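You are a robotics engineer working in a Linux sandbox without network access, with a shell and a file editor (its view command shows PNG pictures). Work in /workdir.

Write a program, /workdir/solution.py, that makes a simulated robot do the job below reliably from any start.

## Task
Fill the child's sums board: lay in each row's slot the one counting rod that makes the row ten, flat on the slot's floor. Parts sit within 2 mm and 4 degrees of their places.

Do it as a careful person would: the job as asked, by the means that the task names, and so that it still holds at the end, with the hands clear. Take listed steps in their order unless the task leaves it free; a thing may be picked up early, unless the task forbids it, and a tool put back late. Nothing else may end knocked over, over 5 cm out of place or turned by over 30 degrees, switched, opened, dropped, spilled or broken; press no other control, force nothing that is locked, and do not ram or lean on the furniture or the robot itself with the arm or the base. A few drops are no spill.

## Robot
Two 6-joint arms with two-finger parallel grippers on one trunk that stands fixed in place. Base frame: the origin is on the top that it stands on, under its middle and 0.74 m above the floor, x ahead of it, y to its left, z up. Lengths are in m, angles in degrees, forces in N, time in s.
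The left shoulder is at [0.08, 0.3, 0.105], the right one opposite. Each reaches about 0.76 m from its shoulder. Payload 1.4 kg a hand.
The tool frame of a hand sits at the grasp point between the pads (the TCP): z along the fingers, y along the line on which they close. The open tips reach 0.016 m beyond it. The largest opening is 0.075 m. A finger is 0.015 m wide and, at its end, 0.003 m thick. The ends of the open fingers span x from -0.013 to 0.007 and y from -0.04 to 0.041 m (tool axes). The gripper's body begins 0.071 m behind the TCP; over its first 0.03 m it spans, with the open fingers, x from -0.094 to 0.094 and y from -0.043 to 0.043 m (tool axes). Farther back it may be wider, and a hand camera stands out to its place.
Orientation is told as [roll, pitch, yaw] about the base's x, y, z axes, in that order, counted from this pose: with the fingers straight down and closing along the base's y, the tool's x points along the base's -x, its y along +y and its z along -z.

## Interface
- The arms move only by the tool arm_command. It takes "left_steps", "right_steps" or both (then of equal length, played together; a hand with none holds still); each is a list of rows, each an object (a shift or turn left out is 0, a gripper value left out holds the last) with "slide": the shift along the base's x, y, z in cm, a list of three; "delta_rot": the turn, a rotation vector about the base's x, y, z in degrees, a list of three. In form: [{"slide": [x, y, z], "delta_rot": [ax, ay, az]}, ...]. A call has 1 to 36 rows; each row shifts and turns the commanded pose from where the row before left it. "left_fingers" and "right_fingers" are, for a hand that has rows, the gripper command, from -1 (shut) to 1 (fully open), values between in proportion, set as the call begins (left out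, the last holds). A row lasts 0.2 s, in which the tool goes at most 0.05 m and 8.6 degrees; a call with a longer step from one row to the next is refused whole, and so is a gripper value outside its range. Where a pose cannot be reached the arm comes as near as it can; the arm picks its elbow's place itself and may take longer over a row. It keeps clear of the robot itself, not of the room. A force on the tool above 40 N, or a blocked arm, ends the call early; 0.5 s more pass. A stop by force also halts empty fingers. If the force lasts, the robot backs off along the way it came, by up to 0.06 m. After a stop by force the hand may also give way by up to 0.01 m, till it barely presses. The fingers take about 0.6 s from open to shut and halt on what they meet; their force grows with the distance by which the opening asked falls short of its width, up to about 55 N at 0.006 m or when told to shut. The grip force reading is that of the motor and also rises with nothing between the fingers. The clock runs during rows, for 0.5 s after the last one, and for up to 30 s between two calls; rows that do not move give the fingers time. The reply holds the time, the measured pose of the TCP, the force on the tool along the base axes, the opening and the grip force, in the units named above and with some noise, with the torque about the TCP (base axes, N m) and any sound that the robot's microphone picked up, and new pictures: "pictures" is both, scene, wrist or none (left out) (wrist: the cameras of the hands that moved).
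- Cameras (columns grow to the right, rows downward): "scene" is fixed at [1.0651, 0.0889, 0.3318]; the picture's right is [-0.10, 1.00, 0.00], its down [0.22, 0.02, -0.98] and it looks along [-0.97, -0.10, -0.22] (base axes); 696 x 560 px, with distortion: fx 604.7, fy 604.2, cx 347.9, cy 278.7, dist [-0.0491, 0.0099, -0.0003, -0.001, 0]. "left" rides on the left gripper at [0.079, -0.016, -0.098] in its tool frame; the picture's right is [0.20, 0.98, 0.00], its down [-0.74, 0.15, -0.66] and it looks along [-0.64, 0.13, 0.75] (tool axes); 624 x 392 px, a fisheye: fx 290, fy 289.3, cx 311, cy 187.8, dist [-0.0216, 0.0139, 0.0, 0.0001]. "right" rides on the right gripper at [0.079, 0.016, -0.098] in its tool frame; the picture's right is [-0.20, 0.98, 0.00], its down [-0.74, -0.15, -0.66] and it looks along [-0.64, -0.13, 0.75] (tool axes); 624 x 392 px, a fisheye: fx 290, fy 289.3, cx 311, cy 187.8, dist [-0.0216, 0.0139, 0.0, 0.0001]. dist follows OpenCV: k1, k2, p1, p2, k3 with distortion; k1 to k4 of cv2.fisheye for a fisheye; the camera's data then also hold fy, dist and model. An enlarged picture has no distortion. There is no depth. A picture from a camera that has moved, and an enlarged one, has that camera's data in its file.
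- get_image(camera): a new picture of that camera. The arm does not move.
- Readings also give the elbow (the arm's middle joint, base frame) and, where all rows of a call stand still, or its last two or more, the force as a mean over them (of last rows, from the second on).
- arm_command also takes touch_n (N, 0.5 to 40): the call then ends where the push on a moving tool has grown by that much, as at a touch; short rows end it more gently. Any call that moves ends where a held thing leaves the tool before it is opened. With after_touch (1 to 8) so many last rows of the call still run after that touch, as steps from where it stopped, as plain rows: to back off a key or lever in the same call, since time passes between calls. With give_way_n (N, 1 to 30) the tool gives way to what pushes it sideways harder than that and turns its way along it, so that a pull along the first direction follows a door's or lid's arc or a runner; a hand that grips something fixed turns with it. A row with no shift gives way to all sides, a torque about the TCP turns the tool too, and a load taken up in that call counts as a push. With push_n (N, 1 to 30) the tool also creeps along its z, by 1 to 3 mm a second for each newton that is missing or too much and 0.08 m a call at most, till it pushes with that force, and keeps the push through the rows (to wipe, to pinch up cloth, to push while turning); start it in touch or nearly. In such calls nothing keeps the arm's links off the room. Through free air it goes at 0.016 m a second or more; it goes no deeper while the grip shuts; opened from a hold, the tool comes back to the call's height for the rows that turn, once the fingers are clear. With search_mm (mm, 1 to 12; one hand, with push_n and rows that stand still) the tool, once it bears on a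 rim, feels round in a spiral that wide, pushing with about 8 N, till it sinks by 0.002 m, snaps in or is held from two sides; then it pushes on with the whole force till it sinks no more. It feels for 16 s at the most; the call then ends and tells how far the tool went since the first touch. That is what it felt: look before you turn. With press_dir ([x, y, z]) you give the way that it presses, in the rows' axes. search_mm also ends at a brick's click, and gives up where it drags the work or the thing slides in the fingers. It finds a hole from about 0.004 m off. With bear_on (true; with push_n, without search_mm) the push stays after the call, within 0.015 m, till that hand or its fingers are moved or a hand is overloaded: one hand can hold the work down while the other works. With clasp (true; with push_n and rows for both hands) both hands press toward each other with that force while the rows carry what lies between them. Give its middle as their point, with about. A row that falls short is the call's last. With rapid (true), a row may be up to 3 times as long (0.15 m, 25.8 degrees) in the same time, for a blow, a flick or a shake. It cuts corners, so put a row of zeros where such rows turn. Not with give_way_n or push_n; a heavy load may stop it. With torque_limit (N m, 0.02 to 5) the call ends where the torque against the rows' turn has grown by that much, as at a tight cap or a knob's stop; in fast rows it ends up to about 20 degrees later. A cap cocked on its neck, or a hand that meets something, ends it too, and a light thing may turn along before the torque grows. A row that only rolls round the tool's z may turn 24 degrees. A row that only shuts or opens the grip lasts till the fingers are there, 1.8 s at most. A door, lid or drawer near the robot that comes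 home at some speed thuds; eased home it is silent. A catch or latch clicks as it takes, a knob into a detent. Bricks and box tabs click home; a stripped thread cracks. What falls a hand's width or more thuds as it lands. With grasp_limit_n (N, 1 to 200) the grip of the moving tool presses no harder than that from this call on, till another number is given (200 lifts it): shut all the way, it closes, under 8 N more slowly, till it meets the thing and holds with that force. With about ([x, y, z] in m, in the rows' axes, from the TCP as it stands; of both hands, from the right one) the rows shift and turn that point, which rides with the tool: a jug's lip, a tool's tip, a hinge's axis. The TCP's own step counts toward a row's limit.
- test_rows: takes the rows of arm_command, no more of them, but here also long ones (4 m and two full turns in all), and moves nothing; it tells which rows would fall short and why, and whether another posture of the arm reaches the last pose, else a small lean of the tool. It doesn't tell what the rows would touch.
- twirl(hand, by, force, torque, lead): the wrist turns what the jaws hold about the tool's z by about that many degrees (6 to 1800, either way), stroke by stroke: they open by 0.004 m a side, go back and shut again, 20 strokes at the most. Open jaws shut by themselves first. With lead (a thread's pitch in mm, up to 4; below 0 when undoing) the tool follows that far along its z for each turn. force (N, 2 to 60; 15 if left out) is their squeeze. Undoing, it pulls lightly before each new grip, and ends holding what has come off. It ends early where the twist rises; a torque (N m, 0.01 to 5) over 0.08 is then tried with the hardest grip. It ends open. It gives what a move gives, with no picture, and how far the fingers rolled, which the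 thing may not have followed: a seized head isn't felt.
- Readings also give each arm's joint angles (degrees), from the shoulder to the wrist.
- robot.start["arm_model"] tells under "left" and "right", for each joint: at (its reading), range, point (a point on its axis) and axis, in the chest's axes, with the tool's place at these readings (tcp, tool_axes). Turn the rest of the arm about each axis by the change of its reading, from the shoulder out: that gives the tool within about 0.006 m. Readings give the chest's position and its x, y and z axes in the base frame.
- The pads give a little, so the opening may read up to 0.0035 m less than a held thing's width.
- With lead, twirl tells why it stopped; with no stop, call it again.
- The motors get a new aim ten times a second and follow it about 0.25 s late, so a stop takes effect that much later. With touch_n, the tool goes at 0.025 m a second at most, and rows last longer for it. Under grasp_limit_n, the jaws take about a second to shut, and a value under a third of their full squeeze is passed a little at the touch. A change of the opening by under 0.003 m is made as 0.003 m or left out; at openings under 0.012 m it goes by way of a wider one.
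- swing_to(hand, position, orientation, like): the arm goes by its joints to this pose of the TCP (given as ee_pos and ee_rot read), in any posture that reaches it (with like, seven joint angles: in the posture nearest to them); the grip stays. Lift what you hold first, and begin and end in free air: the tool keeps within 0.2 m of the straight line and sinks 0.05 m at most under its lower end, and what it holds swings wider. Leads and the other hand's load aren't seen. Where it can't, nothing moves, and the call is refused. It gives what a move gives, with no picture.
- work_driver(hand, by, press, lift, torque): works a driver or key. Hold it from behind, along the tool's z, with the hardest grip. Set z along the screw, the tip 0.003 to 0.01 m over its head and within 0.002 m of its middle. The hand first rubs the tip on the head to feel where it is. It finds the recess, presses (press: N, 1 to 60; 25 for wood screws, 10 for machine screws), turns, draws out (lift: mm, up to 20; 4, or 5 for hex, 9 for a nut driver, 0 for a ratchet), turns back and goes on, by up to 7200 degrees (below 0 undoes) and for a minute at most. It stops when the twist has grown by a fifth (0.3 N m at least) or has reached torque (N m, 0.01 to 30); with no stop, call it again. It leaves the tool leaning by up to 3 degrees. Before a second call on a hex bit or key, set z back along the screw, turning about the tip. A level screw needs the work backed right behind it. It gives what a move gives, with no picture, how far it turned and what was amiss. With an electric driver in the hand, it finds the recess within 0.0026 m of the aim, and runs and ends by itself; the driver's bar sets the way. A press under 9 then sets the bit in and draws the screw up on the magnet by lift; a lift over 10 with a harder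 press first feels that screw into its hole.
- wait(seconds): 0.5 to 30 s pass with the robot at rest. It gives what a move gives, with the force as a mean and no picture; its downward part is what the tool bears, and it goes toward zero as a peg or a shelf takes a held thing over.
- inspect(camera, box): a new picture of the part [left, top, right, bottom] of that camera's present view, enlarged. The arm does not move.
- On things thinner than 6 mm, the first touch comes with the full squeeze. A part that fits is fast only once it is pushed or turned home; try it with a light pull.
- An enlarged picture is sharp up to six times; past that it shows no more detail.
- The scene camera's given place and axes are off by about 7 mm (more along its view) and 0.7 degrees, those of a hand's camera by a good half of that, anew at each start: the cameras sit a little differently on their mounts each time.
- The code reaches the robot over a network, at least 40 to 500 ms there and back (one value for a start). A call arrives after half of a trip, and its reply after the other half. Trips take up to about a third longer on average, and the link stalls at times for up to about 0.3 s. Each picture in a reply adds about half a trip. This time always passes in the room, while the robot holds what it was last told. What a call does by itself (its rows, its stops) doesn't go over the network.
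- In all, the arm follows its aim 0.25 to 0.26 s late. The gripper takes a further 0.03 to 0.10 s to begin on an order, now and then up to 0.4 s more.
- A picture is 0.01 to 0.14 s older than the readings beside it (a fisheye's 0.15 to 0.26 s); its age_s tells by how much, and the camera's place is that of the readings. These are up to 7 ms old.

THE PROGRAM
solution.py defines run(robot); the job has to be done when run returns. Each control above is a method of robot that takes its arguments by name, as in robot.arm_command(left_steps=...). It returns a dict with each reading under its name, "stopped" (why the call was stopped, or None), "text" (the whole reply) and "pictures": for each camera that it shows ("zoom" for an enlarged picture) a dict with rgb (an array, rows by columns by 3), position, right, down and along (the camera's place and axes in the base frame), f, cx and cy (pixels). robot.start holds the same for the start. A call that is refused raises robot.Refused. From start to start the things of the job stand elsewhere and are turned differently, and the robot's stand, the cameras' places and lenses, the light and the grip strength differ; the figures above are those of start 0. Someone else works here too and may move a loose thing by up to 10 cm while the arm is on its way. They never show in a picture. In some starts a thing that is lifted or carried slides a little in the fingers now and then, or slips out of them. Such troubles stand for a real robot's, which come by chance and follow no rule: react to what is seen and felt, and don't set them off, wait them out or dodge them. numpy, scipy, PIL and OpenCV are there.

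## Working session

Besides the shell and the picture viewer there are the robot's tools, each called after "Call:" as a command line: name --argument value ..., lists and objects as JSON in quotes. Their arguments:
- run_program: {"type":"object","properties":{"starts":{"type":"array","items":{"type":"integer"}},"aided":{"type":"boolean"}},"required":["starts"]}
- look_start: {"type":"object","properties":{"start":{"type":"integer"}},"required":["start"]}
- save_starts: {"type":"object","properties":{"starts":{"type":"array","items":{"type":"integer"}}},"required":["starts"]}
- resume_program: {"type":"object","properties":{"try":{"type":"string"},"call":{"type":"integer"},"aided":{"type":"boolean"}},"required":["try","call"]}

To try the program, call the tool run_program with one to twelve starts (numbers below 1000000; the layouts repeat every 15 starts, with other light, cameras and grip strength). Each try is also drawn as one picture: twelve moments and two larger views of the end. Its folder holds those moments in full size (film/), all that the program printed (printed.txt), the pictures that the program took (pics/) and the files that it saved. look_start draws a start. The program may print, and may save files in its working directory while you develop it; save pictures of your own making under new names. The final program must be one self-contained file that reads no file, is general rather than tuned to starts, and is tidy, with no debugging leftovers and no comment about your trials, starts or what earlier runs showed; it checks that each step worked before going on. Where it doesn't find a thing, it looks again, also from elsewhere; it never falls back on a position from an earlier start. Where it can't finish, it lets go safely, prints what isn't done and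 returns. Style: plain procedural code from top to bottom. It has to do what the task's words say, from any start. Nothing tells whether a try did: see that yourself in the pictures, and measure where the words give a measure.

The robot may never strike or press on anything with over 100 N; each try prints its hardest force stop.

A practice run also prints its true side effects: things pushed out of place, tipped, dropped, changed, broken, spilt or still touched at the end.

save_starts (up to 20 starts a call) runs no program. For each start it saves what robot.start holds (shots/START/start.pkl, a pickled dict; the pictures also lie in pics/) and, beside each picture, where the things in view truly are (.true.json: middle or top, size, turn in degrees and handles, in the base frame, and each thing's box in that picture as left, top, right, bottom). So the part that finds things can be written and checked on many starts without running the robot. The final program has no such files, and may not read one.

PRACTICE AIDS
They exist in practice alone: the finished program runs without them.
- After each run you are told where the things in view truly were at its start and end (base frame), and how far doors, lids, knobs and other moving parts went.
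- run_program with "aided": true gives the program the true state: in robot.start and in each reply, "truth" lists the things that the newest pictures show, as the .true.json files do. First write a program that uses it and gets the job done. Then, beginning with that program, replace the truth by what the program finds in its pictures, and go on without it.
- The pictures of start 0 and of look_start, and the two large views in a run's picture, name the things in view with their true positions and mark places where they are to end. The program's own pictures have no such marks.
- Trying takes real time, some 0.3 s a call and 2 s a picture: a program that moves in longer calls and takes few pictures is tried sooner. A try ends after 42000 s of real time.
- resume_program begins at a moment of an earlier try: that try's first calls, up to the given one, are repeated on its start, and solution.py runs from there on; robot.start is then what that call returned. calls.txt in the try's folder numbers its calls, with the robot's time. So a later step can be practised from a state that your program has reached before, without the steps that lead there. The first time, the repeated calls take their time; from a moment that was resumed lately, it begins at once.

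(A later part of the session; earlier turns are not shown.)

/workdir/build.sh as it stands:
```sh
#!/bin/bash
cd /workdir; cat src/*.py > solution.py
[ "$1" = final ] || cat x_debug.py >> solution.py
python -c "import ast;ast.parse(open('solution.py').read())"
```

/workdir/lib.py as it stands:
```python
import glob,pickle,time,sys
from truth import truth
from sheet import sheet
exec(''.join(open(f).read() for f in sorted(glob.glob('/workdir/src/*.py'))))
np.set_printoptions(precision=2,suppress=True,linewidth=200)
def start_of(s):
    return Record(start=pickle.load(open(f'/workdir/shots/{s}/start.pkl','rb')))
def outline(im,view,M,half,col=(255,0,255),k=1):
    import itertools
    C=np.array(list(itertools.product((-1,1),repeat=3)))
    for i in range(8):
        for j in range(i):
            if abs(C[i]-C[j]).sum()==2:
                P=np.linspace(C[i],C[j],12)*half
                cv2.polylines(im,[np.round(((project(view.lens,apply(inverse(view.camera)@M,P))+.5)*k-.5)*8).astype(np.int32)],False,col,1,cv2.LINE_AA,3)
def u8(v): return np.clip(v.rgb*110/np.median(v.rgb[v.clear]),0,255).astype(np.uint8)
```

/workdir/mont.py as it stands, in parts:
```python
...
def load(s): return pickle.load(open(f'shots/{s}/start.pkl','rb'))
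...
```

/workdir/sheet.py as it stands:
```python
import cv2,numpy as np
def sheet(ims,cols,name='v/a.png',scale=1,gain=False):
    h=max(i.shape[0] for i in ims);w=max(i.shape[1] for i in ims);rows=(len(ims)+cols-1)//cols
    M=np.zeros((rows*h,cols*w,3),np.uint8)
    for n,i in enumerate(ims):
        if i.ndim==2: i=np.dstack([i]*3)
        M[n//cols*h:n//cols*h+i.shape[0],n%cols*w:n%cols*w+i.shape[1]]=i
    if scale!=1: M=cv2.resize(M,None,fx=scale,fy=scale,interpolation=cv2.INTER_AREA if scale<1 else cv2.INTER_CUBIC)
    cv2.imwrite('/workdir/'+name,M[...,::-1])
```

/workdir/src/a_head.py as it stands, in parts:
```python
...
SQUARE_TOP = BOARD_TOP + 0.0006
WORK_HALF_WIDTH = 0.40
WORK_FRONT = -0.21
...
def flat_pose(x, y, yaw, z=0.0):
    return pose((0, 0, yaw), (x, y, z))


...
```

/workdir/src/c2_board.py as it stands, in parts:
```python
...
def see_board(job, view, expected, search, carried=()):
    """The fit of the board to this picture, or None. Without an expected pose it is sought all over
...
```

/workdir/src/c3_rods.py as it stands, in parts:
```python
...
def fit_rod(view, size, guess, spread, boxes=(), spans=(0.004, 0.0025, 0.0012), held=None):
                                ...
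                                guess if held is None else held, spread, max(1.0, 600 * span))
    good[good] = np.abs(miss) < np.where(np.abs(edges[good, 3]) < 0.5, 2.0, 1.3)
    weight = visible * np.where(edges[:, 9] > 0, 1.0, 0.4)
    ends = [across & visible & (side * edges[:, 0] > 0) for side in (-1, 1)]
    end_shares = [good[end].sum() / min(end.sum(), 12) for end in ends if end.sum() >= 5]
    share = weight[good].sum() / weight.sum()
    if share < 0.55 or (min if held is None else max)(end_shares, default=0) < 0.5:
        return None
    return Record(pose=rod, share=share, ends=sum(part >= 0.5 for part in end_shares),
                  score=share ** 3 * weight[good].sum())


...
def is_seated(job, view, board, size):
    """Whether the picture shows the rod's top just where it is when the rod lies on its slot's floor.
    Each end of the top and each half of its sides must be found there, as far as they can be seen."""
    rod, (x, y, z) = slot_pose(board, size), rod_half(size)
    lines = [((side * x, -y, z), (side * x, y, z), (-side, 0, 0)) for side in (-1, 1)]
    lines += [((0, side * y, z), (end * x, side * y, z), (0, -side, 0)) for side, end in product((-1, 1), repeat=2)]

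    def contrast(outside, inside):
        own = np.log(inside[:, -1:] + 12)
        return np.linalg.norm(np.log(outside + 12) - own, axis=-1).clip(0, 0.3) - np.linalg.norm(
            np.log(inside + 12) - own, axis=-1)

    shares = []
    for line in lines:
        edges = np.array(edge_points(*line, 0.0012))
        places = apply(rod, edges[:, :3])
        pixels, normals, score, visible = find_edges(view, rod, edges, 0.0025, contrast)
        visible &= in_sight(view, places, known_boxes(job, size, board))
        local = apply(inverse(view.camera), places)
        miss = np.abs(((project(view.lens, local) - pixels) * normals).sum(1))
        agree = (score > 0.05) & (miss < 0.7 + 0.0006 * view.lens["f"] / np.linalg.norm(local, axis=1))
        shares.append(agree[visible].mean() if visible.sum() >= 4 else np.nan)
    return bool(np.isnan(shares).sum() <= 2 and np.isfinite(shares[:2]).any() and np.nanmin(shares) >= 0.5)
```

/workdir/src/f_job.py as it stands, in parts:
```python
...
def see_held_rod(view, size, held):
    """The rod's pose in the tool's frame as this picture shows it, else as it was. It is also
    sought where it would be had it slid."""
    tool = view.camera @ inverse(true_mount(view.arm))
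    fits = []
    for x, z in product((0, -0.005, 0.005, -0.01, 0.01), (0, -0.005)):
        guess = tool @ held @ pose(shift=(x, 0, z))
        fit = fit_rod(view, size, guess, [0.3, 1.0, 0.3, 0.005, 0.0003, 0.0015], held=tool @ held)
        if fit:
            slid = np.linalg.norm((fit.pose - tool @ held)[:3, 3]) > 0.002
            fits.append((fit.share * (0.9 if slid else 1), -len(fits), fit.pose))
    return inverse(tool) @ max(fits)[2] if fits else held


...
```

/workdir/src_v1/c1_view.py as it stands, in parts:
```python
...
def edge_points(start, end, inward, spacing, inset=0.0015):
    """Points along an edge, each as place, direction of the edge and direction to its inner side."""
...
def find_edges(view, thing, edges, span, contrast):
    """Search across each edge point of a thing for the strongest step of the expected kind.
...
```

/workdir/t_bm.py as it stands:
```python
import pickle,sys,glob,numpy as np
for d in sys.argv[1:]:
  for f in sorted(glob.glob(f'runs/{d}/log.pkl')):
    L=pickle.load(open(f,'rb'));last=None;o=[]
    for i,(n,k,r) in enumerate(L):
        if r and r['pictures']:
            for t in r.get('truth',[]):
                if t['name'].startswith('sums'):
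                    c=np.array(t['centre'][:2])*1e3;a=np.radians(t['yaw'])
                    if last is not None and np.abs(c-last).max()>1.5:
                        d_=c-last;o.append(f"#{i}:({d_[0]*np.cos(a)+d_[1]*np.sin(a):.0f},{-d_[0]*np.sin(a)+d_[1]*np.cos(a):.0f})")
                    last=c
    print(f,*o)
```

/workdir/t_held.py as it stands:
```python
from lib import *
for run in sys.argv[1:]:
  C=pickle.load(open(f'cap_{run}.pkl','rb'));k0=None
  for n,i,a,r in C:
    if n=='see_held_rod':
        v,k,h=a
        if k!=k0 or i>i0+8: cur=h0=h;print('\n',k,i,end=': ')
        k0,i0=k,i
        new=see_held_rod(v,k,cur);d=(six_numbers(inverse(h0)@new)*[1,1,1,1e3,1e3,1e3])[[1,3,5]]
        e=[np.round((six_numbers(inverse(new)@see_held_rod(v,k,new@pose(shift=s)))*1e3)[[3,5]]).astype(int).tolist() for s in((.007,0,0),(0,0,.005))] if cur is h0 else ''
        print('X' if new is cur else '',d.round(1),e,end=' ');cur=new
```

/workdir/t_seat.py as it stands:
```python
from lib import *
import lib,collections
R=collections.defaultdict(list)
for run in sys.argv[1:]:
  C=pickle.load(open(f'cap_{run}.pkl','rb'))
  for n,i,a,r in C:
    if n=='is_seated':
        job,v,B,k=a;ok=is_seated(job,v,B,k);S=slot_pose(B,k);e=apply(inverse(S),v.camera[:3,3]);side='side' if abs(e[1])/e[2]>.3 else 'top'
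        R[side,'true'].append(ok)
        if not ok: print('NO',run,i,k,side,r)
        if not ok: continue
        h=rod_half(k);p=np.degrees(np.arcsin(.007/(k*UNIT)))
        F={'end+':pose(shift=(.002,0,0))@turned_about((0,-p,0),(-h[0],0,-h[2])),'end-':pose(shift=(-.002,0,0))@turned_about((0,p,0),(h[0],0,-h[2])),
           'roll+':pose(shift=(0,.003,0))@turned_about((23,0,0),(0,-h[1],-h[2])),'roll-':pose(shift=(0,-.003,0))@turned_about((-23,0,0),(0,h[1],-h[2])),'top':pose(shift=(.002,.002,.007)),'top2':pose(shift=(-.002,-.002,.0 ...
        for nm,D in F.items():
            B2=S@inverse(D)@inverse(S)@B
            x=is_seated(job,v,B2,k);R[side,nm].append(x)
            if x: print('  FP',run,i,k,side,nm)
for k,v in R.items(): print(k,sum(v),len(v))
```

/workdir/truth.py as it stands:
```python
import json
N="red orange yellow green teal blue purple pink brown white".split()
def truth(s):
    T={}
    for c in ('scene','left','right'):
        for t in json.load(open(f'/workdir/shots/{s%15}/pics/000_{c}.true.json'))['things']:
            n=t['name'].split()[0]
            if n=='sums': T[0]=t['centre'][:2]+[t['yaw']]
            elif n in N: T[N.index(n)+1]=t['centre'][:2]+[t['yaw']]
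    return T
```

View /workdir/v/a.png

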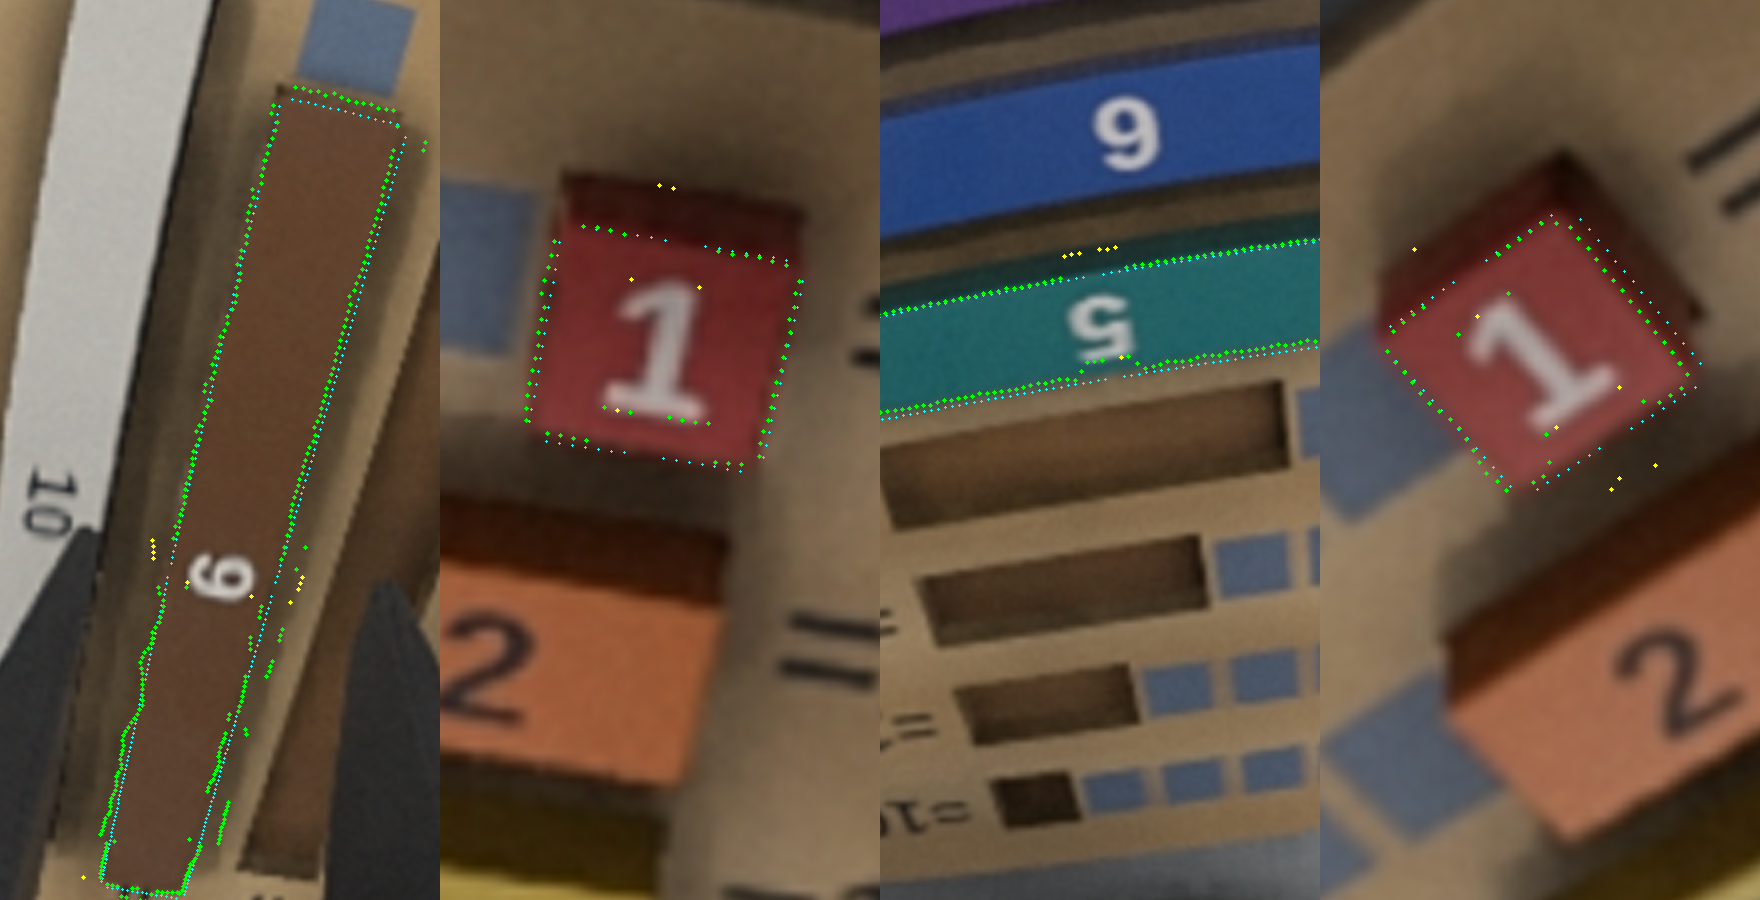

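```bash
cd /workdir && python - <<'EOF'
p='/workdir/src/c3_rods.py'; s=open(p).read()
s=s.replace('''    lines += [((0, side * y, z), (end * x, side * y, z), (0, -side, 0)) for side, end in product((-1, 1), repeat=2)]
''','''    lines += [((end * NUMERAL_HALF, side * y, z), (end * x, side * y, z), (0, -side, 0))
              for side, end in product((-1, 1), repeat=2)]
''')
s=s.replace("edges = np.array(edge_points(*line, 0.0012))","edges = np.array(edge_points(*line, 0.0005 if size == 1 else 0.0012, 0.001))")
s=s.replace("miss < 0.7 + 0.0006 *","miss < 0.7 + 0.001 *")
s=s.replace("find_edges(view, rod, edges, 0.0025, contrast)","find_edges(view, rod, edges, 0.0022, contrast)")
s=s.replace('''ends=sum(part >= 0.5 for part in end_shares),
                  score=share ** 3 * weight[good].sum())''','''ends=sum(part >= 0.5 for part in end_shares),
                  score=share ** 3 * weight[good].sum(), end_score=(weight * score)[good & across].sum())''')
open(p,'w').write(s)
p='/workdir/src/a_head.py'; s=open(p).read()
s=s.replace("WORK_HALF_WIDTH =","NUMERAL_HALF = 0.004\nWORK_HALF_WIDTH =",1)
open(p,'w').write(s)
p='/workdir/src/f_job.py'; s=open(p).read()
s=s.replace("fits.append((fit.share * (0.9 if slid else 1), -len(fits), fit.pose))","fits.append((fit.end_score * (0.75 if slid else 1), -len(fits), fit.pose))")
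open(p,'w').write(s)
EOF
python t_seat.py 012_start2 012_start14 & python t_held.py 012_start2 012_start14 > v/held.txt; wait; cut -c1-150 v/held.txt
```

```text
  FP 012_start2 26 10 top end+
NO 012_start2 40 9 top True
  FP 012_start2 55 8 top end+
  FP 012_start2 81 7 top end-
  FP 012_start2 95 6 top end-
  FP 012_start2 95 6 top top2
  FP 012_start2 111 5 top end-
  FP 012_start2 111 5 top top2
  FP 012_start2 124 4 top end-
  FP 012_start2 137 3 top top2
  FP 012_start2 168 1 side roll-
NO 012_start2 168 7 side True
NO 012_start14 30 10 top False
  FP 012_start14 56 9 top end+
  FP 012_start14 73 8 top top
  FP 012_start14 76 8 top end+
NO 012_start14 198 5 top False
NO 012_start14 207 5 top False
  FP 012_start14 237 4 top end-
  FP 012_start14 254 3 top top
  FP 012_start14 267 2 top top
  FP 012_start14 283 1 side top
('top', 'true') 19 23
('top', 'end+') 4 19
('top', 'end-') 5 19
('top', 'roll+') 0 19
('top', 'roll-') 0 19
('top', 'top') 3 19
('top', 'top2') 3 19
('side', 'true') 29 30
('side', 'end+') 0 29
('side', 'end-') 0 29
('side', 'roll+') 0 29
('side', 'roll-') 1 29
('side', 'top') 1 29
('side', 'top2') 0 29

 10 18:  [ 0.2  2.6 -0.3] [[7, 0], [1, 4]]  [ 0.2  2.5 -0.4]   [-0.   2.7 -0.5]   [-0.3  2.8 -0.5]  
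 9 33:  [-0.2 -0.6  0.3] [[0, 0], [1, 4]]  [-0.2 -0.5  0.4]   [-0.3 -0.5  0.4]  
 8 47:  [-0.  -0.7 -0.1] [[7, 0], [0, 5]]  [-0.1  0.  -0. ]   [-0.1  0.   0.1]   [-0.1  0.   0.1]  
 7 62:  [-0.  -0.4  0.1] [[0, 0], [-1, 5]]  [-0.  -0.4  0.2]   [-0.  -0.4  0.5]   [-0.  -0.4  0.6]   [-0.1 -0.5  0.7]   [-0.1 -0.6  0.8]   [-0.2 -0.6 
 6 88:  [-0.1 -0.2  0.3] [[0, 0], [1, 5]]  [-0.2 -0.2  0.5]   [-0.2 -0.1  0.5]  
 5 103:  [ 0.3 -0.4  0.9] [[0, 0], [1, 5]]  [ 0.4 -0.2  1.3]   [ 0.4 -0.2  1.4]   [ 0.3 -0.2  1.4]  
 4 117:  [ 0.1 -1.   0.3] [[0, 1], [2, 5]]  [ 0.1 -1.3  1. ]   [ 0.1 -0.6  1.3]  
 3 130:  [ 0.  -0.8 -0.1] [[0, 0], [2, 5]]  [ 0.2 -0.6 -0. ]   [ 0.4 -0.6  0.1]  
 2 143:  [0.3 0.  0.2] [[0, 0], [2, 5]]  [0.4 0.3 0.4]   [0.5 0.3 0.5]   [0.6 0.3 0.6]  
 1 158:  [-0.  -0.7 -0.1] [[0, 0], [3, 5]]  [-0.1 -0.7 -0.2]   [-0.  -0.5 -0.5]   [-0.  -0.8 -0.8]   [ 0.  -0.9 -1.2]  
 10 22:  [-0.1 -0.9  0.5] [[15, 0], [2, 4]]  [-0.6 -0.1  1.1]   [-0.8  0.4  1.3]   [-0.9  0.7  1.4]   [-1.   0.8  1.4]   [-1.   0.6  1.5]   [-1.1  0.8
 9 47:  [-0.1 -0.3 -0.1] [[0, 0], [2, 4]]  [-0.4 -0.2 -0.1]   [-0.6  0.2  0.1]   [-0.8  0.2  0. ]   [-0.8  0.3  0. ]  
 8 67:  [-0.1 -0.3 -0.4] [[0, 0], [1, 4]]  [-0.3 -0.2 -0.5]   [-0.5  0.  -0.5]   [-0.5 -0.1 -0.6]  
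 7 119:  [-0.   0.3  0.2] [[7, 0], [1, 5]]  [-0.   0.4  0.4]  
 7 131:  [-0.1 -0.3  0.3] [[0, 0], [1, 5]]  [ 0.1 -0.1  0.5]   [ 0.2 -0.   0.4]   [ 0.2 -0.   0.4]   [ 0.3 -0.   0.5]  
 6 148:  [-0.1 -0.3  0.5] [[0, 0], [1, 5]]  [-0.2 -0.2  0.6]   [-0.3 -0.1  0.8]  
 5 192:  [ 0.3 -0.   0.6] [[1, 1], [3, 4]]  [0.7 0.3 1.2]   [0.7 0.6 1.5]   [0.7 0.6 1.6]   [0.6 0.4 1.5]   [0.5 0.5 1.5]   [0.5 0.5 1.5]   [0.5 0.5 1
 4 229:  [0.2 0.1 0.1] [[0, 0], [2, 4]]  [0.3 0.2 0.2]   [0.2 0.2 0.3]   [0.2 0.2 0.4]  
 3 245:  [ 0.   0.1 -0.1] [[0, 0], [2, 5]]  [-0.   0.3  0.2]   [0.1 0.4 0.3]   [0.1 0.5 0.3]   [0.1 0.5 0.4]  
 2 260:  [-0.  -0.4 -0.4] [[0, 0], [2, 5]]  [-0.2 -0.5 -0.5]   [-0.2 -0.3 -0.5]  
 1 274:  [ 0.  -0.1 -0.2] [[0, 0], [2, 5]]  [ 0.2 -0.4 -0.4]   [ 0.4 -0.5 -0.6]   [ 0.5 -0.6 -0.7]  
```

```bash
cd /workdir && cat > t_bs.py <<'EOF'
from lib import *
rng=np.random.default_rng(0);ok=0;N=0
for run in sys.argv[1:]:
  C=pickle.load(open(f'cap_{run}.pkl','rb'));o=[]
  for j,(n,i,a,r) in enumerate([c for c in C if c[0]=='board_in' and c[2][2] and c[3] is not None]):
    if j%3: continue
    job,v=a[:2];car=a[3] if len(a)>3 else ();t=time.time()
    d=rng.choice([.01,.03,.06,.1]);an=rng.uniform(0,6.28);G=job.board@flat_pose(d*np.cos(an),d*np.sin(an),rng.uniform(-1,1)*d*200)
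    f=see_board(job,v,G,True,car);g=f is not None and np.linalg.norm((f.pose-r)[:3,3])<.004
    o.append('.' if g else f'[{i} n{len(job.done)} d{d} '+('None' if f is None else f'WRONG {f.share:.2f} {f.score:.0f}')+']')
  print(run,*o,round(time.time()-t,1))
EOF
python t_bs.py 012_start2 & python t_bs.py 012_start14; wait; ./build.sh
```

```text
012_start2 . . . . . . . . . . . . . . . . . 0.2
012_start14 . . . . . . . . . . . . . . . . . . . . 0.3
```

Call:
run_program --starts '[3,4,5,6,7,8]' --aided true

```text
start 3: the program ran to its end; ended at 2426 s after 615 calls; force stops 0; side effects: none; picture: runs/013_start3/film.png
truly, at the start (base frame, m): sums board middle [0.312, 0.198, 0.008], turned 56.0 degrees; red counting rod middle [0.215, 0.04, 0.009], turned 77.0 degrees; orange counting rod middle [0.474, 0.337, 0.009], turned 60.0 degrees; yellow counting rod middle [0.347, 0.446, 0.009], turned 32.0 degrees; green counting rod middle [0.278, -0.049, 0.009], turned 53.0 degrees; teal counting rod middle [0.044, 0.156, 0.009], turned 13.0 degrees; blue counting rod middle [0.45, 0.381, 0.009], turned 46.0 degrees; purple counting rod middle [0.114, 0.063, 0.009], turned 44.0 degrees; pink counting rod middle [0.581, 0.277, 0.009], turned 72.0 degrees; brown counting rod middle [0.453, 0.455, 0.009], turned 46.0 degrees; white counting rod middle [0.125, -0.044, 0.009], turned 30.0 degrees
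truly, at the end (base frame, m): sums board middle [0.295, 0.204, 0.008], turned 57.0 degrees; red counting rod middle [0.222, 0.34, 0.018], turned -124.0 degrees; orange counting rod middle [0.242, 0.316, 0.018], turned 57.0 degrees; yellow counting rod middle [0.263, 0.292, 0.018], turned 57.0 degrees; green counting rod middle [0.283, 0.268, 0.018], turned 57.0 degrees; teal counting rod middle [0.304, 0.245, 0.018], turned 58.0 degrees; blue counting rod middle [0.324, 0.22, 0.018], turned 57.0 degrees; purple counting rod middle [0.303, 0.48, 0.009], turned -123.0 degrees; pink counting rod middle [0.365, 0.173, 0.018], turned 57.0 degrees; brown counting rod middle [0.453, 0.455, 0.009], turned 46.0 degrees; white counting rod middle [0.252, 0.549, 0.009], turned -123.0 degrees
Not done: the purple rod in row 3, the pink rod in row 2, the brown rod in row 1, the white rod in row 0.
126 events

start 4: the program ran to its end; ended at 676 s after 223 calls; force stops 0; side effects: none; picture: runs/013_start4/film.png
truly, at the start (base frame, m): sums board middle [0.322, 0.301, 0.008], turned 75.0 degrees; red counting rod middle [0.344, 0.141, 0.009], turned 81.0 degrees; orange counting rod middle [0.423, 0.535, 0.009], turned 69.0 degrees; yellow counting rod middle [0.186, 0.525, 0.009], turned 63.0 degrees; green counting rod middle [0.353, 0.039, 0.009], turned 69.0 degrees; teal counting rod middle [0.085, 0.114, 0.009], turned 80.0 degrees; blue counting rod middle [0.372, 0.506, 0.009], turned 69.0 degrees; purple counting rod middle [0.207, 0.086, 0.009], turned 71.0 degrees; pink counting rod middle [0.524, 0.485, 0.009], turned 77.0 degrees; brown counting rod middle [0.319, 0.579, 0.009], turned 66.0 degrees; white counting rod middle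 [0.27, 0.003, 0.009], turned 63.0 degrees; clamp leaflet middle [0.153, 0.534, -0.247], turned 75.0 degrees
truly, at the end (base frame, m): sums board middle [0.307, 0.302, 0.008], turned 76.0 degrees; red counting rod middle [0.194, 0.408, 0.018], turned 76.0 degrees; orange counting rod middle [0.221, 0.392, 0.018], turned 76.0 degrees; yellow counting rod middle [0.249, 0.376, 0.018], turned 76.0 degrees; green counting rod middle [0.276, 0.359, 0.018], turned 76.0 degrees; teal counting rod middle [0.303, 0.344, 0.018], turned 76.0 degrees; blue counting rod middle [0.329, 0.327, 0.018], turned 76.0 degrees; purple counting rod middle [0.356, 0.312, 0.018], turned 76.0 degrees; pink counting rod middle [0.383, 0.295, 0.018], turned 76.0 degrees; brown counting rod middle [0.41, 0.279, 0.018], turned -104.0 degrees; white counting rod middle [0.437, 0.264, 0.018], turned 76.0 degrees
All ten rods were seen lying in their slots.
22 events

start 5: the program ran to its end; ended at 749 s after 207 calls; force stops 0; side effects: none; picture: runs/013_start5/film.png
truly, at the start (base frame, m): sums board middle [0.265, 0.077, 0.008], turned 89.0 degrees; red counting rod middle [0.156, -0.081, 0.009], turned 50.0 degrees; orange counting rod middle [0.371, 0.27, 0.009], turned 57.0 degrees; yellow counting rod middle [0.185, 0.334, 0.009], turned 90.0 degrees; green counting rod middle [0.407, -0.129, 0.009], turned 96.0 degrees; teal counting rod middle [0.093, -0.105, 0.009], turned 61.0 degrees; blue counting rod middle [0.303, 0.339, 0.009], turned 81.0 degrees; purple counting rod middle [0.206, -0.16, 0.009], turned 84.0 degrees; pink counting rod middle [0.423, 0.287, 0.009], turned 89.0 degrees; brown counting rod middle [0.25, 0.366, 0.009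], turned 91.0 degrees; white counting rod middle [0.293, -0.221, 0.009], turned 83.0 degrees
truly, at the end (base frame, m): sums board middle [0.264, 0.078, 0.008], turned 89.0 degrees; red counting rod middle [0.131, 0.156, 0.018], turned 90.0 degrees; orange counting rod middle [0.161, 0.147, 0.018], turned 89.0 degrees; yellow counting rod middle [0.19, 0.137, 0.018], turned 89.0 degrees; green counting rod middle [0.22, 0.127, 0.018], turned 89.0 degrees; teal counting rod middle [0.25, 0.118, 0.018], turned 89.0 degrees; blue counting rod middle [0.28, 0.108, 0.018], turned 89.0 degrees; purple counting rod middle [0.31, 0.099, 0.018], turned 89.0 degrees; pink counting rod middle [0.34, 0.089, 0.018], turned 89.0 degrees; brown counting rod middle [0.37, 0.08, 0.018], turned 89.0 degrees; white counting rod middle [0.4, 0.07, 0.018], turned 89.0 degrees
All ten rods were seen lying in their slots.
8 events

start 6: the program ran to its end; ended at 619 s after 168 calls; force stops 0; side effects: none; picture: runs/013_start6/film.png
truly, at the start (base frame, m): sums board middle [0.239, 0.019, 0.008], turned 90.0 degrees; red counting rod middle [0.151, -0.135, 0.009], turned 79.0 degrees; orange counting rod middle [0.323, 0.231, 0.009], turned 102.0 degrees; yellow counting rod middle [0.028, 0.148, 0.009], turned 111.0 degrees; green counting rod middle [0.376, -0.221, 0.009], turned 52.0 degrees; teal counting rod middle [0.183, -0.206, 0.009], turned 82.0 degrees; blue counting rod middle [0.266, 0.242, 0.009], turned 82.0 degrees; purple counting rod middle [0.219, -0.26, 0.009], turned 84.0 degrees; pink counting rod middle [0.372, 0.233, 0.009], turned 77.0 degrees; brown counting rod middle [0.213, 0.292, 0.009], turned 79.0 degrees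; white counting rod middle [0.293, -0.259, 0.009], turned 85.0 degrees
truly, at the end (base frame, m): sums board middle [0.239, 0.019, 0.008], turned 90.0 degrees; red counting rod middle [0.104, 0.094, 0.018], turned 90.0 degrees; orange counting rod middle [0.135, 0.086, 0.018], turned 90.0 degrees; yellow counting rod middle [0.164, 0.077, 0.018], turned 89.0 degrees; green counting rod middle [0.195, 0.067, 0.018], turned 90.0 degrees; teal counting rod middle [0.225, 0.058, 0.018], turned 90.0 degrees; blue counting rod middle [0.254, 0.049, 0.018], turned 90.0 degrees; purple counting rod middle [0.285, 0.04, 0.018], turned 90.0 degrees; pink counting rod middle [0.314, 0.031, 0.018], turned 89.0 degrees; brown counting rod middle [0.344, 0.022, 0.018], turned 89.0 degrees; white counting rod middle [0.375, 0.012, 0.018], turned 90.0 degrees
All ten rods were seen lying in their slots.
1 events

start 7: the program ran to its end; ended at 513 s after 164 calls; force stops 0; side effects: none; picture: runs/013_start7/film.png
truly, at the start (base frame, m): sums board middle [0.248, 0.008, 0.008], turned 86.0 degrees; red counting rod middle [0.149, -0.178, 0.009], turned 73.0 degrees; orange counting rod middle [0.328, 0.193, 0.009], turned 63.0 degrees; yellow counting rod middle [0.151, 0.201, 0.009], turned 71.0 degrees; green counting rod middle [0.407, -0.229, 0.009], turned 60.0 degrees; teal counting rod middle [0.045, -0.137, 0.009], turned 88.0 degrees; blue counting rod middle [0.269, 0.223, 0.009], turned 102.0 degrees; purple counting rod middle [0.197, -0.224, 0.009], turned 97.0 degrees; pink counting rod middle [0.392, 0.255, 0.009], turned 74.0 degrees; brown counting rod middle [0.22, 0.302, 0.009], turned 84.0 degrees; white counting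 rod middle [0.299, -0.242, 0.009], turned 75.0 degrees
truly, at the end (base frame, m): sums board middle [0.248, 0.008, 0.008], turned 85.0 degrees; red counting rod middle [0.119, 0.093, 0.018], turned 176.0 degrees; orange counting rod middle [0.149, 0.083, 0.018], turned 84.0 degrees; yellow counting rod middle [0.178, 0.071, 0.018], turned 85.0 degrees; green counting rod middle [0.207, 0.06, 0.018], turned 85.0 degrees; teal counting rod middle [0.236, 0.049, 0.018], turned 86.0 degrees; blue counting rod middle [0.265, 0.037, 0.018], turned 85.0 degrees; purple counting rod middle [0.295, 0.025, 0.018], turned 85.0 degrees; pink counting rod middle [0.324, 0.015, 0.018], turned 85.0 degrees; brown counting rod middle [0.353, 0.003, 0.018], turned 85.0 degrees; white counting rod middle [0.383, -0.008, 0.018], turned 85.0 degrees
All ten rods were seen lying in their slots.
1 events

start 8: the program ran to its end; ended at 771 s after 240 calls; force stops 0; side effects: none; picture: runs/013_start8/film.png
truly, at the start (base frame, m): sums board middle [0.326, 0.219, 0.008], turned 50.0 degrees; red counting rod middle [0.32, 0.019, 0.009], turned 36.0 degrees; orange counting rod middle [0.509, 0.333, 0.009], turned 41.0 degrees; yellow counting rod middle [0.34, 0.475, 0.009], turned 15.0 degrees; green counting rod middle [0.144, -0.023, 0.009], turned 59.0 degrees; teal counting rod middle [0.063, 0.115, 0.009], turned 66.0 degrees; blue counting rod middle [0.476, 0.356, 0.009], turned 52.0 degrees; purple counting rod middle [0.122, 0.07, 0.009], turned 47.0 degrees; pink counting rod middle [0.591, 0.317, 0.009], turned 68.0 degrees; brown counting rod middle [0.442, 0.459, 0.009], turned 48.0 degrees; white counting rod middle [0.174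, -0.054, 0.009], turned 50.0 degrees
truly, at the end (base frame, m): sums board middle [0.319, 0.215, 0.008], turned 50.0 degrees; red counting rod middle [0.264, 0.359, 0.018], turned 50.0 degrees; orange counting rod middle [0.282, 0.333, 0.018], turned 50.0 degrees; yellow counting rod middle [0.298, 0.306, 0.018], turned 50.0 degrees; green counting rod middle [0.315, 0.28, 0.018], turned -130.0 degrees; teal counting rod middle [0.333, 0.254, 0.018], turned -130.0 degrees; blue counting rod middle [0.35, 0.228, 0.018], turned 50.0 degrees; purple counting rod middle [0.367, 0.201, 0.018], turned 50.0 degrees; pink counting rod middle [0.384, 0.175, 0.018], turned 50.0 degrees; brown counting rod middle [0.401, 0.149, 0.018], turned 50.0 degrees; white counting rod middle [0.418, 0.123, 0.018], turned 50.0 degrees
All ten rods were seen lying in their slots.
20 events
```

```bash
cd /workdir; grep -v '??' runs/013_start3/notes.txt | cut -c1-170 | head -120
```

```text
board #8 6 [301.9, 197.6, 56.5]
find #11 [1, 2, 3, 4, 5, 6, 7, 8, 9, 10] missing [] fingers [0, 2]
ROD 10 #13 t 0 ('left', 0.9, 'turn', 0, 'pitch', 0, 'roll', 0, 'reach', 55, 'open', 32, (0, 1))
 took 10 #20 (16.8, [-0.0, -0.0, 0.0, 0.1, 0.1, -0.2])
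  glide #22 near [-7.2, -4.3, 2.5] far [-3.5, 12.5] rp [14.5, 3.2] TRUE [-25, 0, 16] 2 16 15
  !! line_up failed #22
  glide #25 near [-4.4, -6.1, 5.8] far [-5.0, 15.0] rp [15.1, 3.0] TRUE [-4, -2, 18] 4 19 15
  bear #27 near [1.0, -0.1, -7.2] far [-0.7, -9.3] rp [-0.1, -0.7]
  seated 10 #30 lay_rod (0.93, np.int64(1), [-15.0, 2.8, -0.4, -4.7, -1.6, 18.6])
ROD 9 #31 t 0 ('left', 0.0, 'turn', 180, 'pitch', 0, 'roll', 0, 'reach', 55, 'open', 32, (180, -1))
  !! follow #35 9 UNSEEN reach_down
  !! reach_down failed #35
 !! NOT TAKEN 9 #37 None
find #43 [9] missing [] fingers [0, 2]
ROD 9 #45 t 0 ('left', 4.0, 'turn', 180, 'pitch', -8, 'roll', 0, 'reach', 55, 'open', 32, (180, -1))
  !! follow #46 9 moved take_rod
 !! NOT TAKEN 9 #46 None
ROD 9 #47 t 0 ('left', 4.0, 'turn', 180, 'pitch', -8, 'roll', 0, 'reach', 55, 'open', 32, (180, -1))
  !! reach_down failed #50
 !! NOT TAKEN 9 #52 None
ROD 9 #53 t 0 ('left', 7.5, 'turn', 180, 'pitch', 8, 'roll', 0, 'reach', 55, 'open', 32, (180, -1))
  !! follow #55 9 UNSEEN reach_down
  !! reach_down failed #55
 !! NOT TAKEN 9 #57 None
ROD 8 #58 t 0 ('left', 1.8, 'turn', 0, 'pitch', 8, 'roll', 0, 'reach', 55, 'open', 32, (0, 1))
  !! others moved #60
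  !! follow #60 8 moved take_rod
 !! NOT TAKEN 8 #60 None
ROD 8 #61 t 0 ('left', 2.2, 'turn', 0, 'pitch', 16, 'roll', 0, 'reach', 55, 'open', 32, (0, 1))
 took 8 #66 (16.5, [-0.0, -0.1, -0.0, -2.6, 0.0, 1.3])
  glide #68 near [-6.5, -4.3, 3.5] far [-3.5, 13.3] rp [14.8, 3.9] TRUE [-4, -1, 18] 5 17 15
  bear #70 near [-0.1, 1.8, -7.8] far [1.8, -7.5] rp [-0.4, 0.1]
  seated 8 #73 lay_rod (1.0, np.int64(1), [-14.8, 3.7, -0.0, -3.1, -2.3, 18.9])
ROD 7 #74 t 0 ('left', 2.9, 'turn', 180, 'pitch', 24, 'roll', 0, 'reach', 55, 'open', 32, (180, -1))
  !! follow #76 7 UNSEEN take_rod
 !! NOT TAKEN 7 #78 None
find #95 [7] missing [] fingers [0, 2]
ROD 7 #97 t 0 ('left', 5.6, 'turn', 0, 'pitch', -8, 'roll', 0, 'reach', 25, 'open', 32, (0, -1))
  !! others moved #99
  !! follow #99 7 moved take_rod
 !! NOT TAKEN 7 #99 None
ROD 7 #100 t 0 ('left', 3.3, 'turn', 0, 'pitch', 0, 'roll', 0, 'reach', 25, 'open', 32, (0, 1))
 took 7 #105 (16.8, [-0.0, 0.4, -0.0, -1.1, 0.0, -0.4])
  glide #107 near [-5.9, -4.7, 3.9] far [-3.7, 12.0] rp [14.6, 3.7] TRUE [-4, 0, 16] 4 15 15
  glide #108 near [-5.9, -6.4, 4.6] far [-4.6, 12.6] rp [15.0, 3.7] TRUE [-4, -2, 19] 6 18 15
  bear #110 near [-0.6, -2.3, -7.5] far [-2.5, -8.2] rp [0.5, -0.3]
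  seated 7 #113 lay_rod (0.96, np.int64(2), [-15.1, 3.7, -0.6, -4.8, -0.2, 18.8])
ROD 6 #114 t 0 ('left', 0.0, 'turn', 180, 'pitch', 0, 'roll', 0, 'reach', 54, 'open', 32, (180, -1))
  !! others moved #116
 !! NOT TAKEN 6 #116 None
ROD 6 #117 t 0 ('left', 0.0, 'turn', 180, 'pitch', 0, 'roll', 0, 'reach', 54, 'open', 32, (180, -1))
 took 6 #122 (16.8, [-0.0, 0.3, -0.0, 1.1, 0.0, -1.1])
  !! line_up failed #123
  glide #126 near [-6.1, -6.0, 3.8] far [-4.9, 11.0] rp [15.0, 3.9] TRUE [-5, -3, 16] 4 15 13
  bear #128 near [-0.1, 1.5, -8.0] far [2.1, -8.1] rp [-0.5, -0.1]
  seated 6 #131 lay_rod (0.98, np.int64(2), [-6.3, 23.4, 178.2, 5.0, -4.4, 17.4])
ROD 5 #132 t 0 ('left', 4.0, 'turn', 0, 'pitch', 0, 'roll', 0, 'reach', 45, 'open', 32, (0, -1))
 took 5 #138 (16.8, [-0.0, 0.4, -0.0, -0.7, 0.0, 1.0])
  glide #140 near [-6.0, -5.7, 4.7] far [-5.2, 11.1] rp [14.8, 4.1] TRUE [-22, -3, 17] 5 15 16
  !! line_up failed #140
  glide #143 near [-5.8, -6.8, 4.3] far [-6.0, 11.3] rp [15.1, 4.5] TRUE [-4, -4, 17] 4 16 16
  bear #145 near [-0.7, -1.9, -6.7] far [-1.4, -6.4] rp [-0.2, 0.2]
  seated 5 #148 lay_rod (0.79, np.int64(2), [14.9, 4.7, 0.1, -3.6, 2.3, 16.0])
ROD 4 #149 t 0 ('left', 0.0, 'turn', 180, 'pitch', 0, 'roll', 0, 'reach', 36, 'open', 32, (180, -1))
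  !! others moved #151
  !! follow #151 4 moved take_rod
 !! NOT TAKEN 4 #151 None
ROD 4 #152 t 0 ('left', 0.0, 'turn', 180, 'pitch', 0, 'roll', 0, 'reach', 36, 'open', 32, (180, -1))
 took 4 #158 (16.8, [-0.0, 0.2, 0.0, 0.4, 0.0, -0.1])
  !! line_up failed #159
  glide #162 near [-3.9, -4.9, 5.3] far [-4.2, 11.0] rp [14.8, 4.6] TRUE [-2, -1, 18] 7 15 15
  bear #164 near [0.8, 1.5, -8.8] far [1.4, -9.1] rp [-0.7, -0.2]
  seated 4 #167 lay_rod (1.0, np.int64(2), [-7.0, 23.0, 177.8, 3.4, -3.2, 17.9])
ROD 3 #168 t 0 ('left', 0.0, 'turn', 180, 'pitch', 0, 'roll', 0, 'reach', 27, 'open', 32, (180, -1))
 took 3 #173 (16.8, [0.0, 0.4, 0.0, -0.8, 0.0, -0.7])
  glide #175 near [-5.6, -4.2, 4.1] far [-3.0, 9.1] rp [14.7, 5.4] TRUE [-4, -1, 16] 4 14 16
  glide #176 near [-5.1, -5.5, 4.0] far [-4.8, 9.4] rp [14.9, 5.8] TRUE [-4, -3, 18] 6 16 17
  bear #178 near [0.4, -0.6, -6.7] far [-0.7, -6.9] rp [0.3, -0.2]
  seated 3 #181 lay_rod (1.0, np.int64(2), [-9.4, 23.3, 177.7, 4.5, -3.3, 15.6])
ROD 2 #182 t 0 ('left', 0.0, 'turn', 180, 'pitch', 0, 'roll', 0, 'reach', 18, 'open', 32, (180, 1))
 took 2 #188 (16.8, [0.0, -0.3, 0.0, 2.7, 0.0, -1.4])
  glide #190 near [-6.2, -6.4, 5.2] far [-5.7, 10.1] rp [15.1, 7.9] TRUE [-4, -2, 17] 6 15 17
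  bear #192 near [-0.9, -3.3, -6.1] far [-3.3, -5.9] rp [0.1, 0.3]
  seated 2 #195 lay_rod (1.0, np.int64(2), [-13.5, -23.6, 177.8, 5.0, 1.4, 15.0])
ROD 1 #196 t 0 ('left', 4.3, 'turn', 0, 'pitch', 8, 'roll', 0, 'reach', 9, 'open', 32, (180, 1))
  !! follow #198 1 moved take_rod
 !! NOT TAKEN 1 #198 None
ROD 1 #199 t 0 ('left', 4.3, 'turn', 0, 'pitch', 8, 'roll', 0, 'reach', 9, 'open', 32, (180, 1))
 took 1 #204 (16.8, [-0.0, 0.2, -0.0, -0.3, 0.0, -0.6])
  glide #207 near [-7.1, -7.1, 7.0] far [-6.5, 11.3] rp [14.9, 14.0] TRUE [-1, -3, 20] 9 17 21
  bear #209 near [-1.8, -4.1, -7.3] far [-4.0, -7.2] rp [0.2, 0.2]
  seated 1 #212 lay_rod (0.98, np.int64(2), [-22.2, -23.3, 176.5, 3.9, 1.1, 16.1])
find #228 [9] missing [] fingers [5, 2]
ROD 9 #230 t 0 ('left', 10.9, 'turn', 180, 'pitch', -16, 'roll', 0, 'reach', 55, 'open', 32, (180, -1))
  !! follow #232 9 UNSEEN reach_down
  !! reach_down failed #232
 !! NOT TAKEN 9 #234 None
find #250 [9] missing [] fingers [5, 2]
ROD 9 #252 t 0 ('left', 14.9, 'turn', 180, 'pitch', -24, 'roll', 0, 'reach', 55, 'open', 32, (180, -1))
  !! follow #255 9 UNSEEN reach_down
  !! reach_down failed #255
 !! NOT TAKEN 9 #257 None
find #271 [9] missing [] fingers [5, 2]
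ROD 9 #273 t 0 ('left', 77.9, 'turn', 0, 'pitch', -8, 'roll', 0, 'reach', 25, 'open', 26, (0, 1))
  !! follow #274 9 moved take_rod
 !! NOT TAKEN 9 #274 None
ROD 9 #277 t 0 ('right', 20.2, 'turn', 180, 'pitch', -24, 'roll', 0, 'reach', 25, 'open', 26, (180, -1))
  !! follow #278 9 UNSEEN take_rod
 !! NOT TAKEN 9 #280 None
find #282 [9] missing [] fingers [5, 2]
ROD 9 #284 t 0 ('left', 20.0, 'turn', 180, 'pitch', 0, 'roll', 0, 'reach', 55, 'open', 32, (180, -1))
  !! follow #285 9 moved take_rod
 !! NOT TAKEN 9 #285 None
ROD 9 #286 t 0 ('left', 20.0, 'turn', 180, 'pitch', 0, 'roll', 0, 'reach', 55, 'open', 32, (180, -1))
  !! follow #287 9 UNSEEN take_rod
 !! NOT TAKEN 9 #289 None
  !! NO BOARD #291 inspect_slots
  !! NO BOARD #292 inspect_slots
  !! NO BOARD #293 inspect_slots
  !! NO BOARD #294 inspect_slots
```

```bash
cd /workdir && python t_bm.py '013*'; for s in 4 5 6 7 8; do echo == $s; grep -E '!!|held|END' runs/013_start$s/notes.txt | cut -c1-130; done
```

```text
runs/013_start3/log.pkl #30:(1,3) #73:(-1,4) #131:(-1,4) #167:(-1,4) #181:(-2,3)
runs/013_start4/log.pkl #73:(-0,4) #102:(-1,2) #144:(-1,2) #220:(0,3)
runs/013_start5/log.pkl
runs/013_start6/log.pkl
runs/013_start7/log.pkl
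runs/013_start8/log.pkl #105:(-5,1) #193:(-2,1)
== 4
  held #37 [-0.0, 0.1, 0.0, 9.3, 0.0, -0.1]
  held #38 [0.0, 0.0, -0.0, 8.5, -0.0, 0.1]
  held #39 [-0.0, 0.1, 0.1, 4.2, 0.0, -0.1]
  held #40 [0.0, -0.0, 0.0, 5.3, 0.0, 0.1]
  held #41 UNSEEN
  !! NOT SEATED 9 #46 lay_rod None
  !! NOT SEATED 9 #47 inspect_slots None
  !! NOT SEATED 9 #48 inspect_slots None
  !! NOT SEATED 9 #49 inspect_slots None
  !! follow #52 9 moved take_rod
 !! NOT TAKEN 9 #52 None
  !! follow #54 9 moved take_rod
 !! NOT TAKEN 9 #54 None
  !! follow #57 9 moved take_rod
 !! NOT TAKEN 9 #57 None
  held #150 [-0.0, 0.3, -0.0, -1.9, -0.0, 0.4]
  !! follow #173 9 moved take_rod
 !! NOT TAKEN 9 #173 None
  !! NO BOARD #181 line_up
  !! line_up failed #181
  !! NO BOARD #184 line_up
  !! line_up failed #184
  !! NO BOARD #187 line_up
  !! line_up failed #187
  !! NO BOARD #190 line_up
  !! line_up failed #190
  !! set_down 9 #197 True
  !! NOT SEATED 6 #221 inspect_slots (1.0, np.int64(1), [-5.6, 23.1, 178.2, -21.0, -93.2, 17.3])
END #223 t 676.4 cpu 89.8
== 5
  !! follow #22 10 UNSEEN reach_down
  !! reach_down failed #22
 !! NOT TAKEN 10 #24 None
  held #55 UNSEEN
  held #57 UNSEEN
  !! NOT SEATED 10 #60 put_in None
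  !! put_in failed #60
  held #62 UNSEEN
  held #63 UNSEEN
  !! NOT SEATED 10 #66 put_in None
  !! put_in failed #66
  held #68 UNSEEN
  held #69 UNSEEN
  held #70 UNSEEN
  held #123 [0.0, -0.1, -0.1, -3.5, -0.1, 0.3]
  held #196 [-0.0, -0.1, -0.0, -1.3, -0.0, 0.1]
  !! NOT SEATED 6 #205 inspect_slots (1.0, np.int64(2), [21.7, 23.8, -176.9, 49.1, 154.8, 17.7])
END #207 t 749.0 cpu 82.7
== 6
  held #143 [0.0, 0.0, 0.0, -1.3, -0.0, 0.4]
  !! NOT SEATED 6 #166 inspect_slots (0.97, np.int64(2), [22.3, 23.4, -176.7, 48.0, 153.9, 18.4])
END #168 t 619.0 cpu 61.0
== 7
  held #19 [-0.0, -0.0, 0.1, 3.8, 0.0, 0.0]
  held #37 [0.0, 0.1, -0.0, -1.5, -0.1, 0.4]
  held #38 [0.0, 0.1, 0.0, 1.7, -0.0, 0.1]
  !! NOT SEATED 6 #162 inspect_slots (1.0, np.int64(2), [-22.5, -24.1, 176.9, 49.6, 155.3, 17.3])
END #164 t 513.0 cpu 59.4
== 8
  !! follow #34 9 moved reach_down
  !! reach_down failed #34
 !! NOT TAKEN 9 #36 None
  !! follow #38 9 UNSEEN take_rod
 !! NOT TAKEN 9 #40 None
  !! follow #46 9 UNSEEN reach_down
  !! reach_down failed #46
 !! NOT TAKEN 9 #48 None
  !! follow #65 9 UNSEEN take_rod
 !! NOT TAKEN 9 #67 None
  !! others moved #70
  !! follow #70 8 UNSEEN take_rod
 !! NOT TAKEN 8 #72 None
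  !! others moved #92
 !! NOT TAKEN 8 #92 None
  held #98 [-0.0, -0.0, -0.0, 8.4, -0.1, 0.1]
  held #112 [-0.0, 0.1, -0.0, 1.9, -0.0, 0.4]
  !! others moved #124
  !! follow #124 6 moved take_rod
 !! NOT TAKEN 6 #124 None
  !! NOT SEATED 9 #236 lay_rod (0.91, np.int64(1), [5.0, -22.3, -177.9, 1.0, -4.5, 16.6])
  !! NOT SEATED 6 #238 inspect_slots (0.91, np.int64(1), [4.8, -22.4, -177.9, -26.3, -93.0, 16.8])
END #240 t 770.5 cpu 81.8
```

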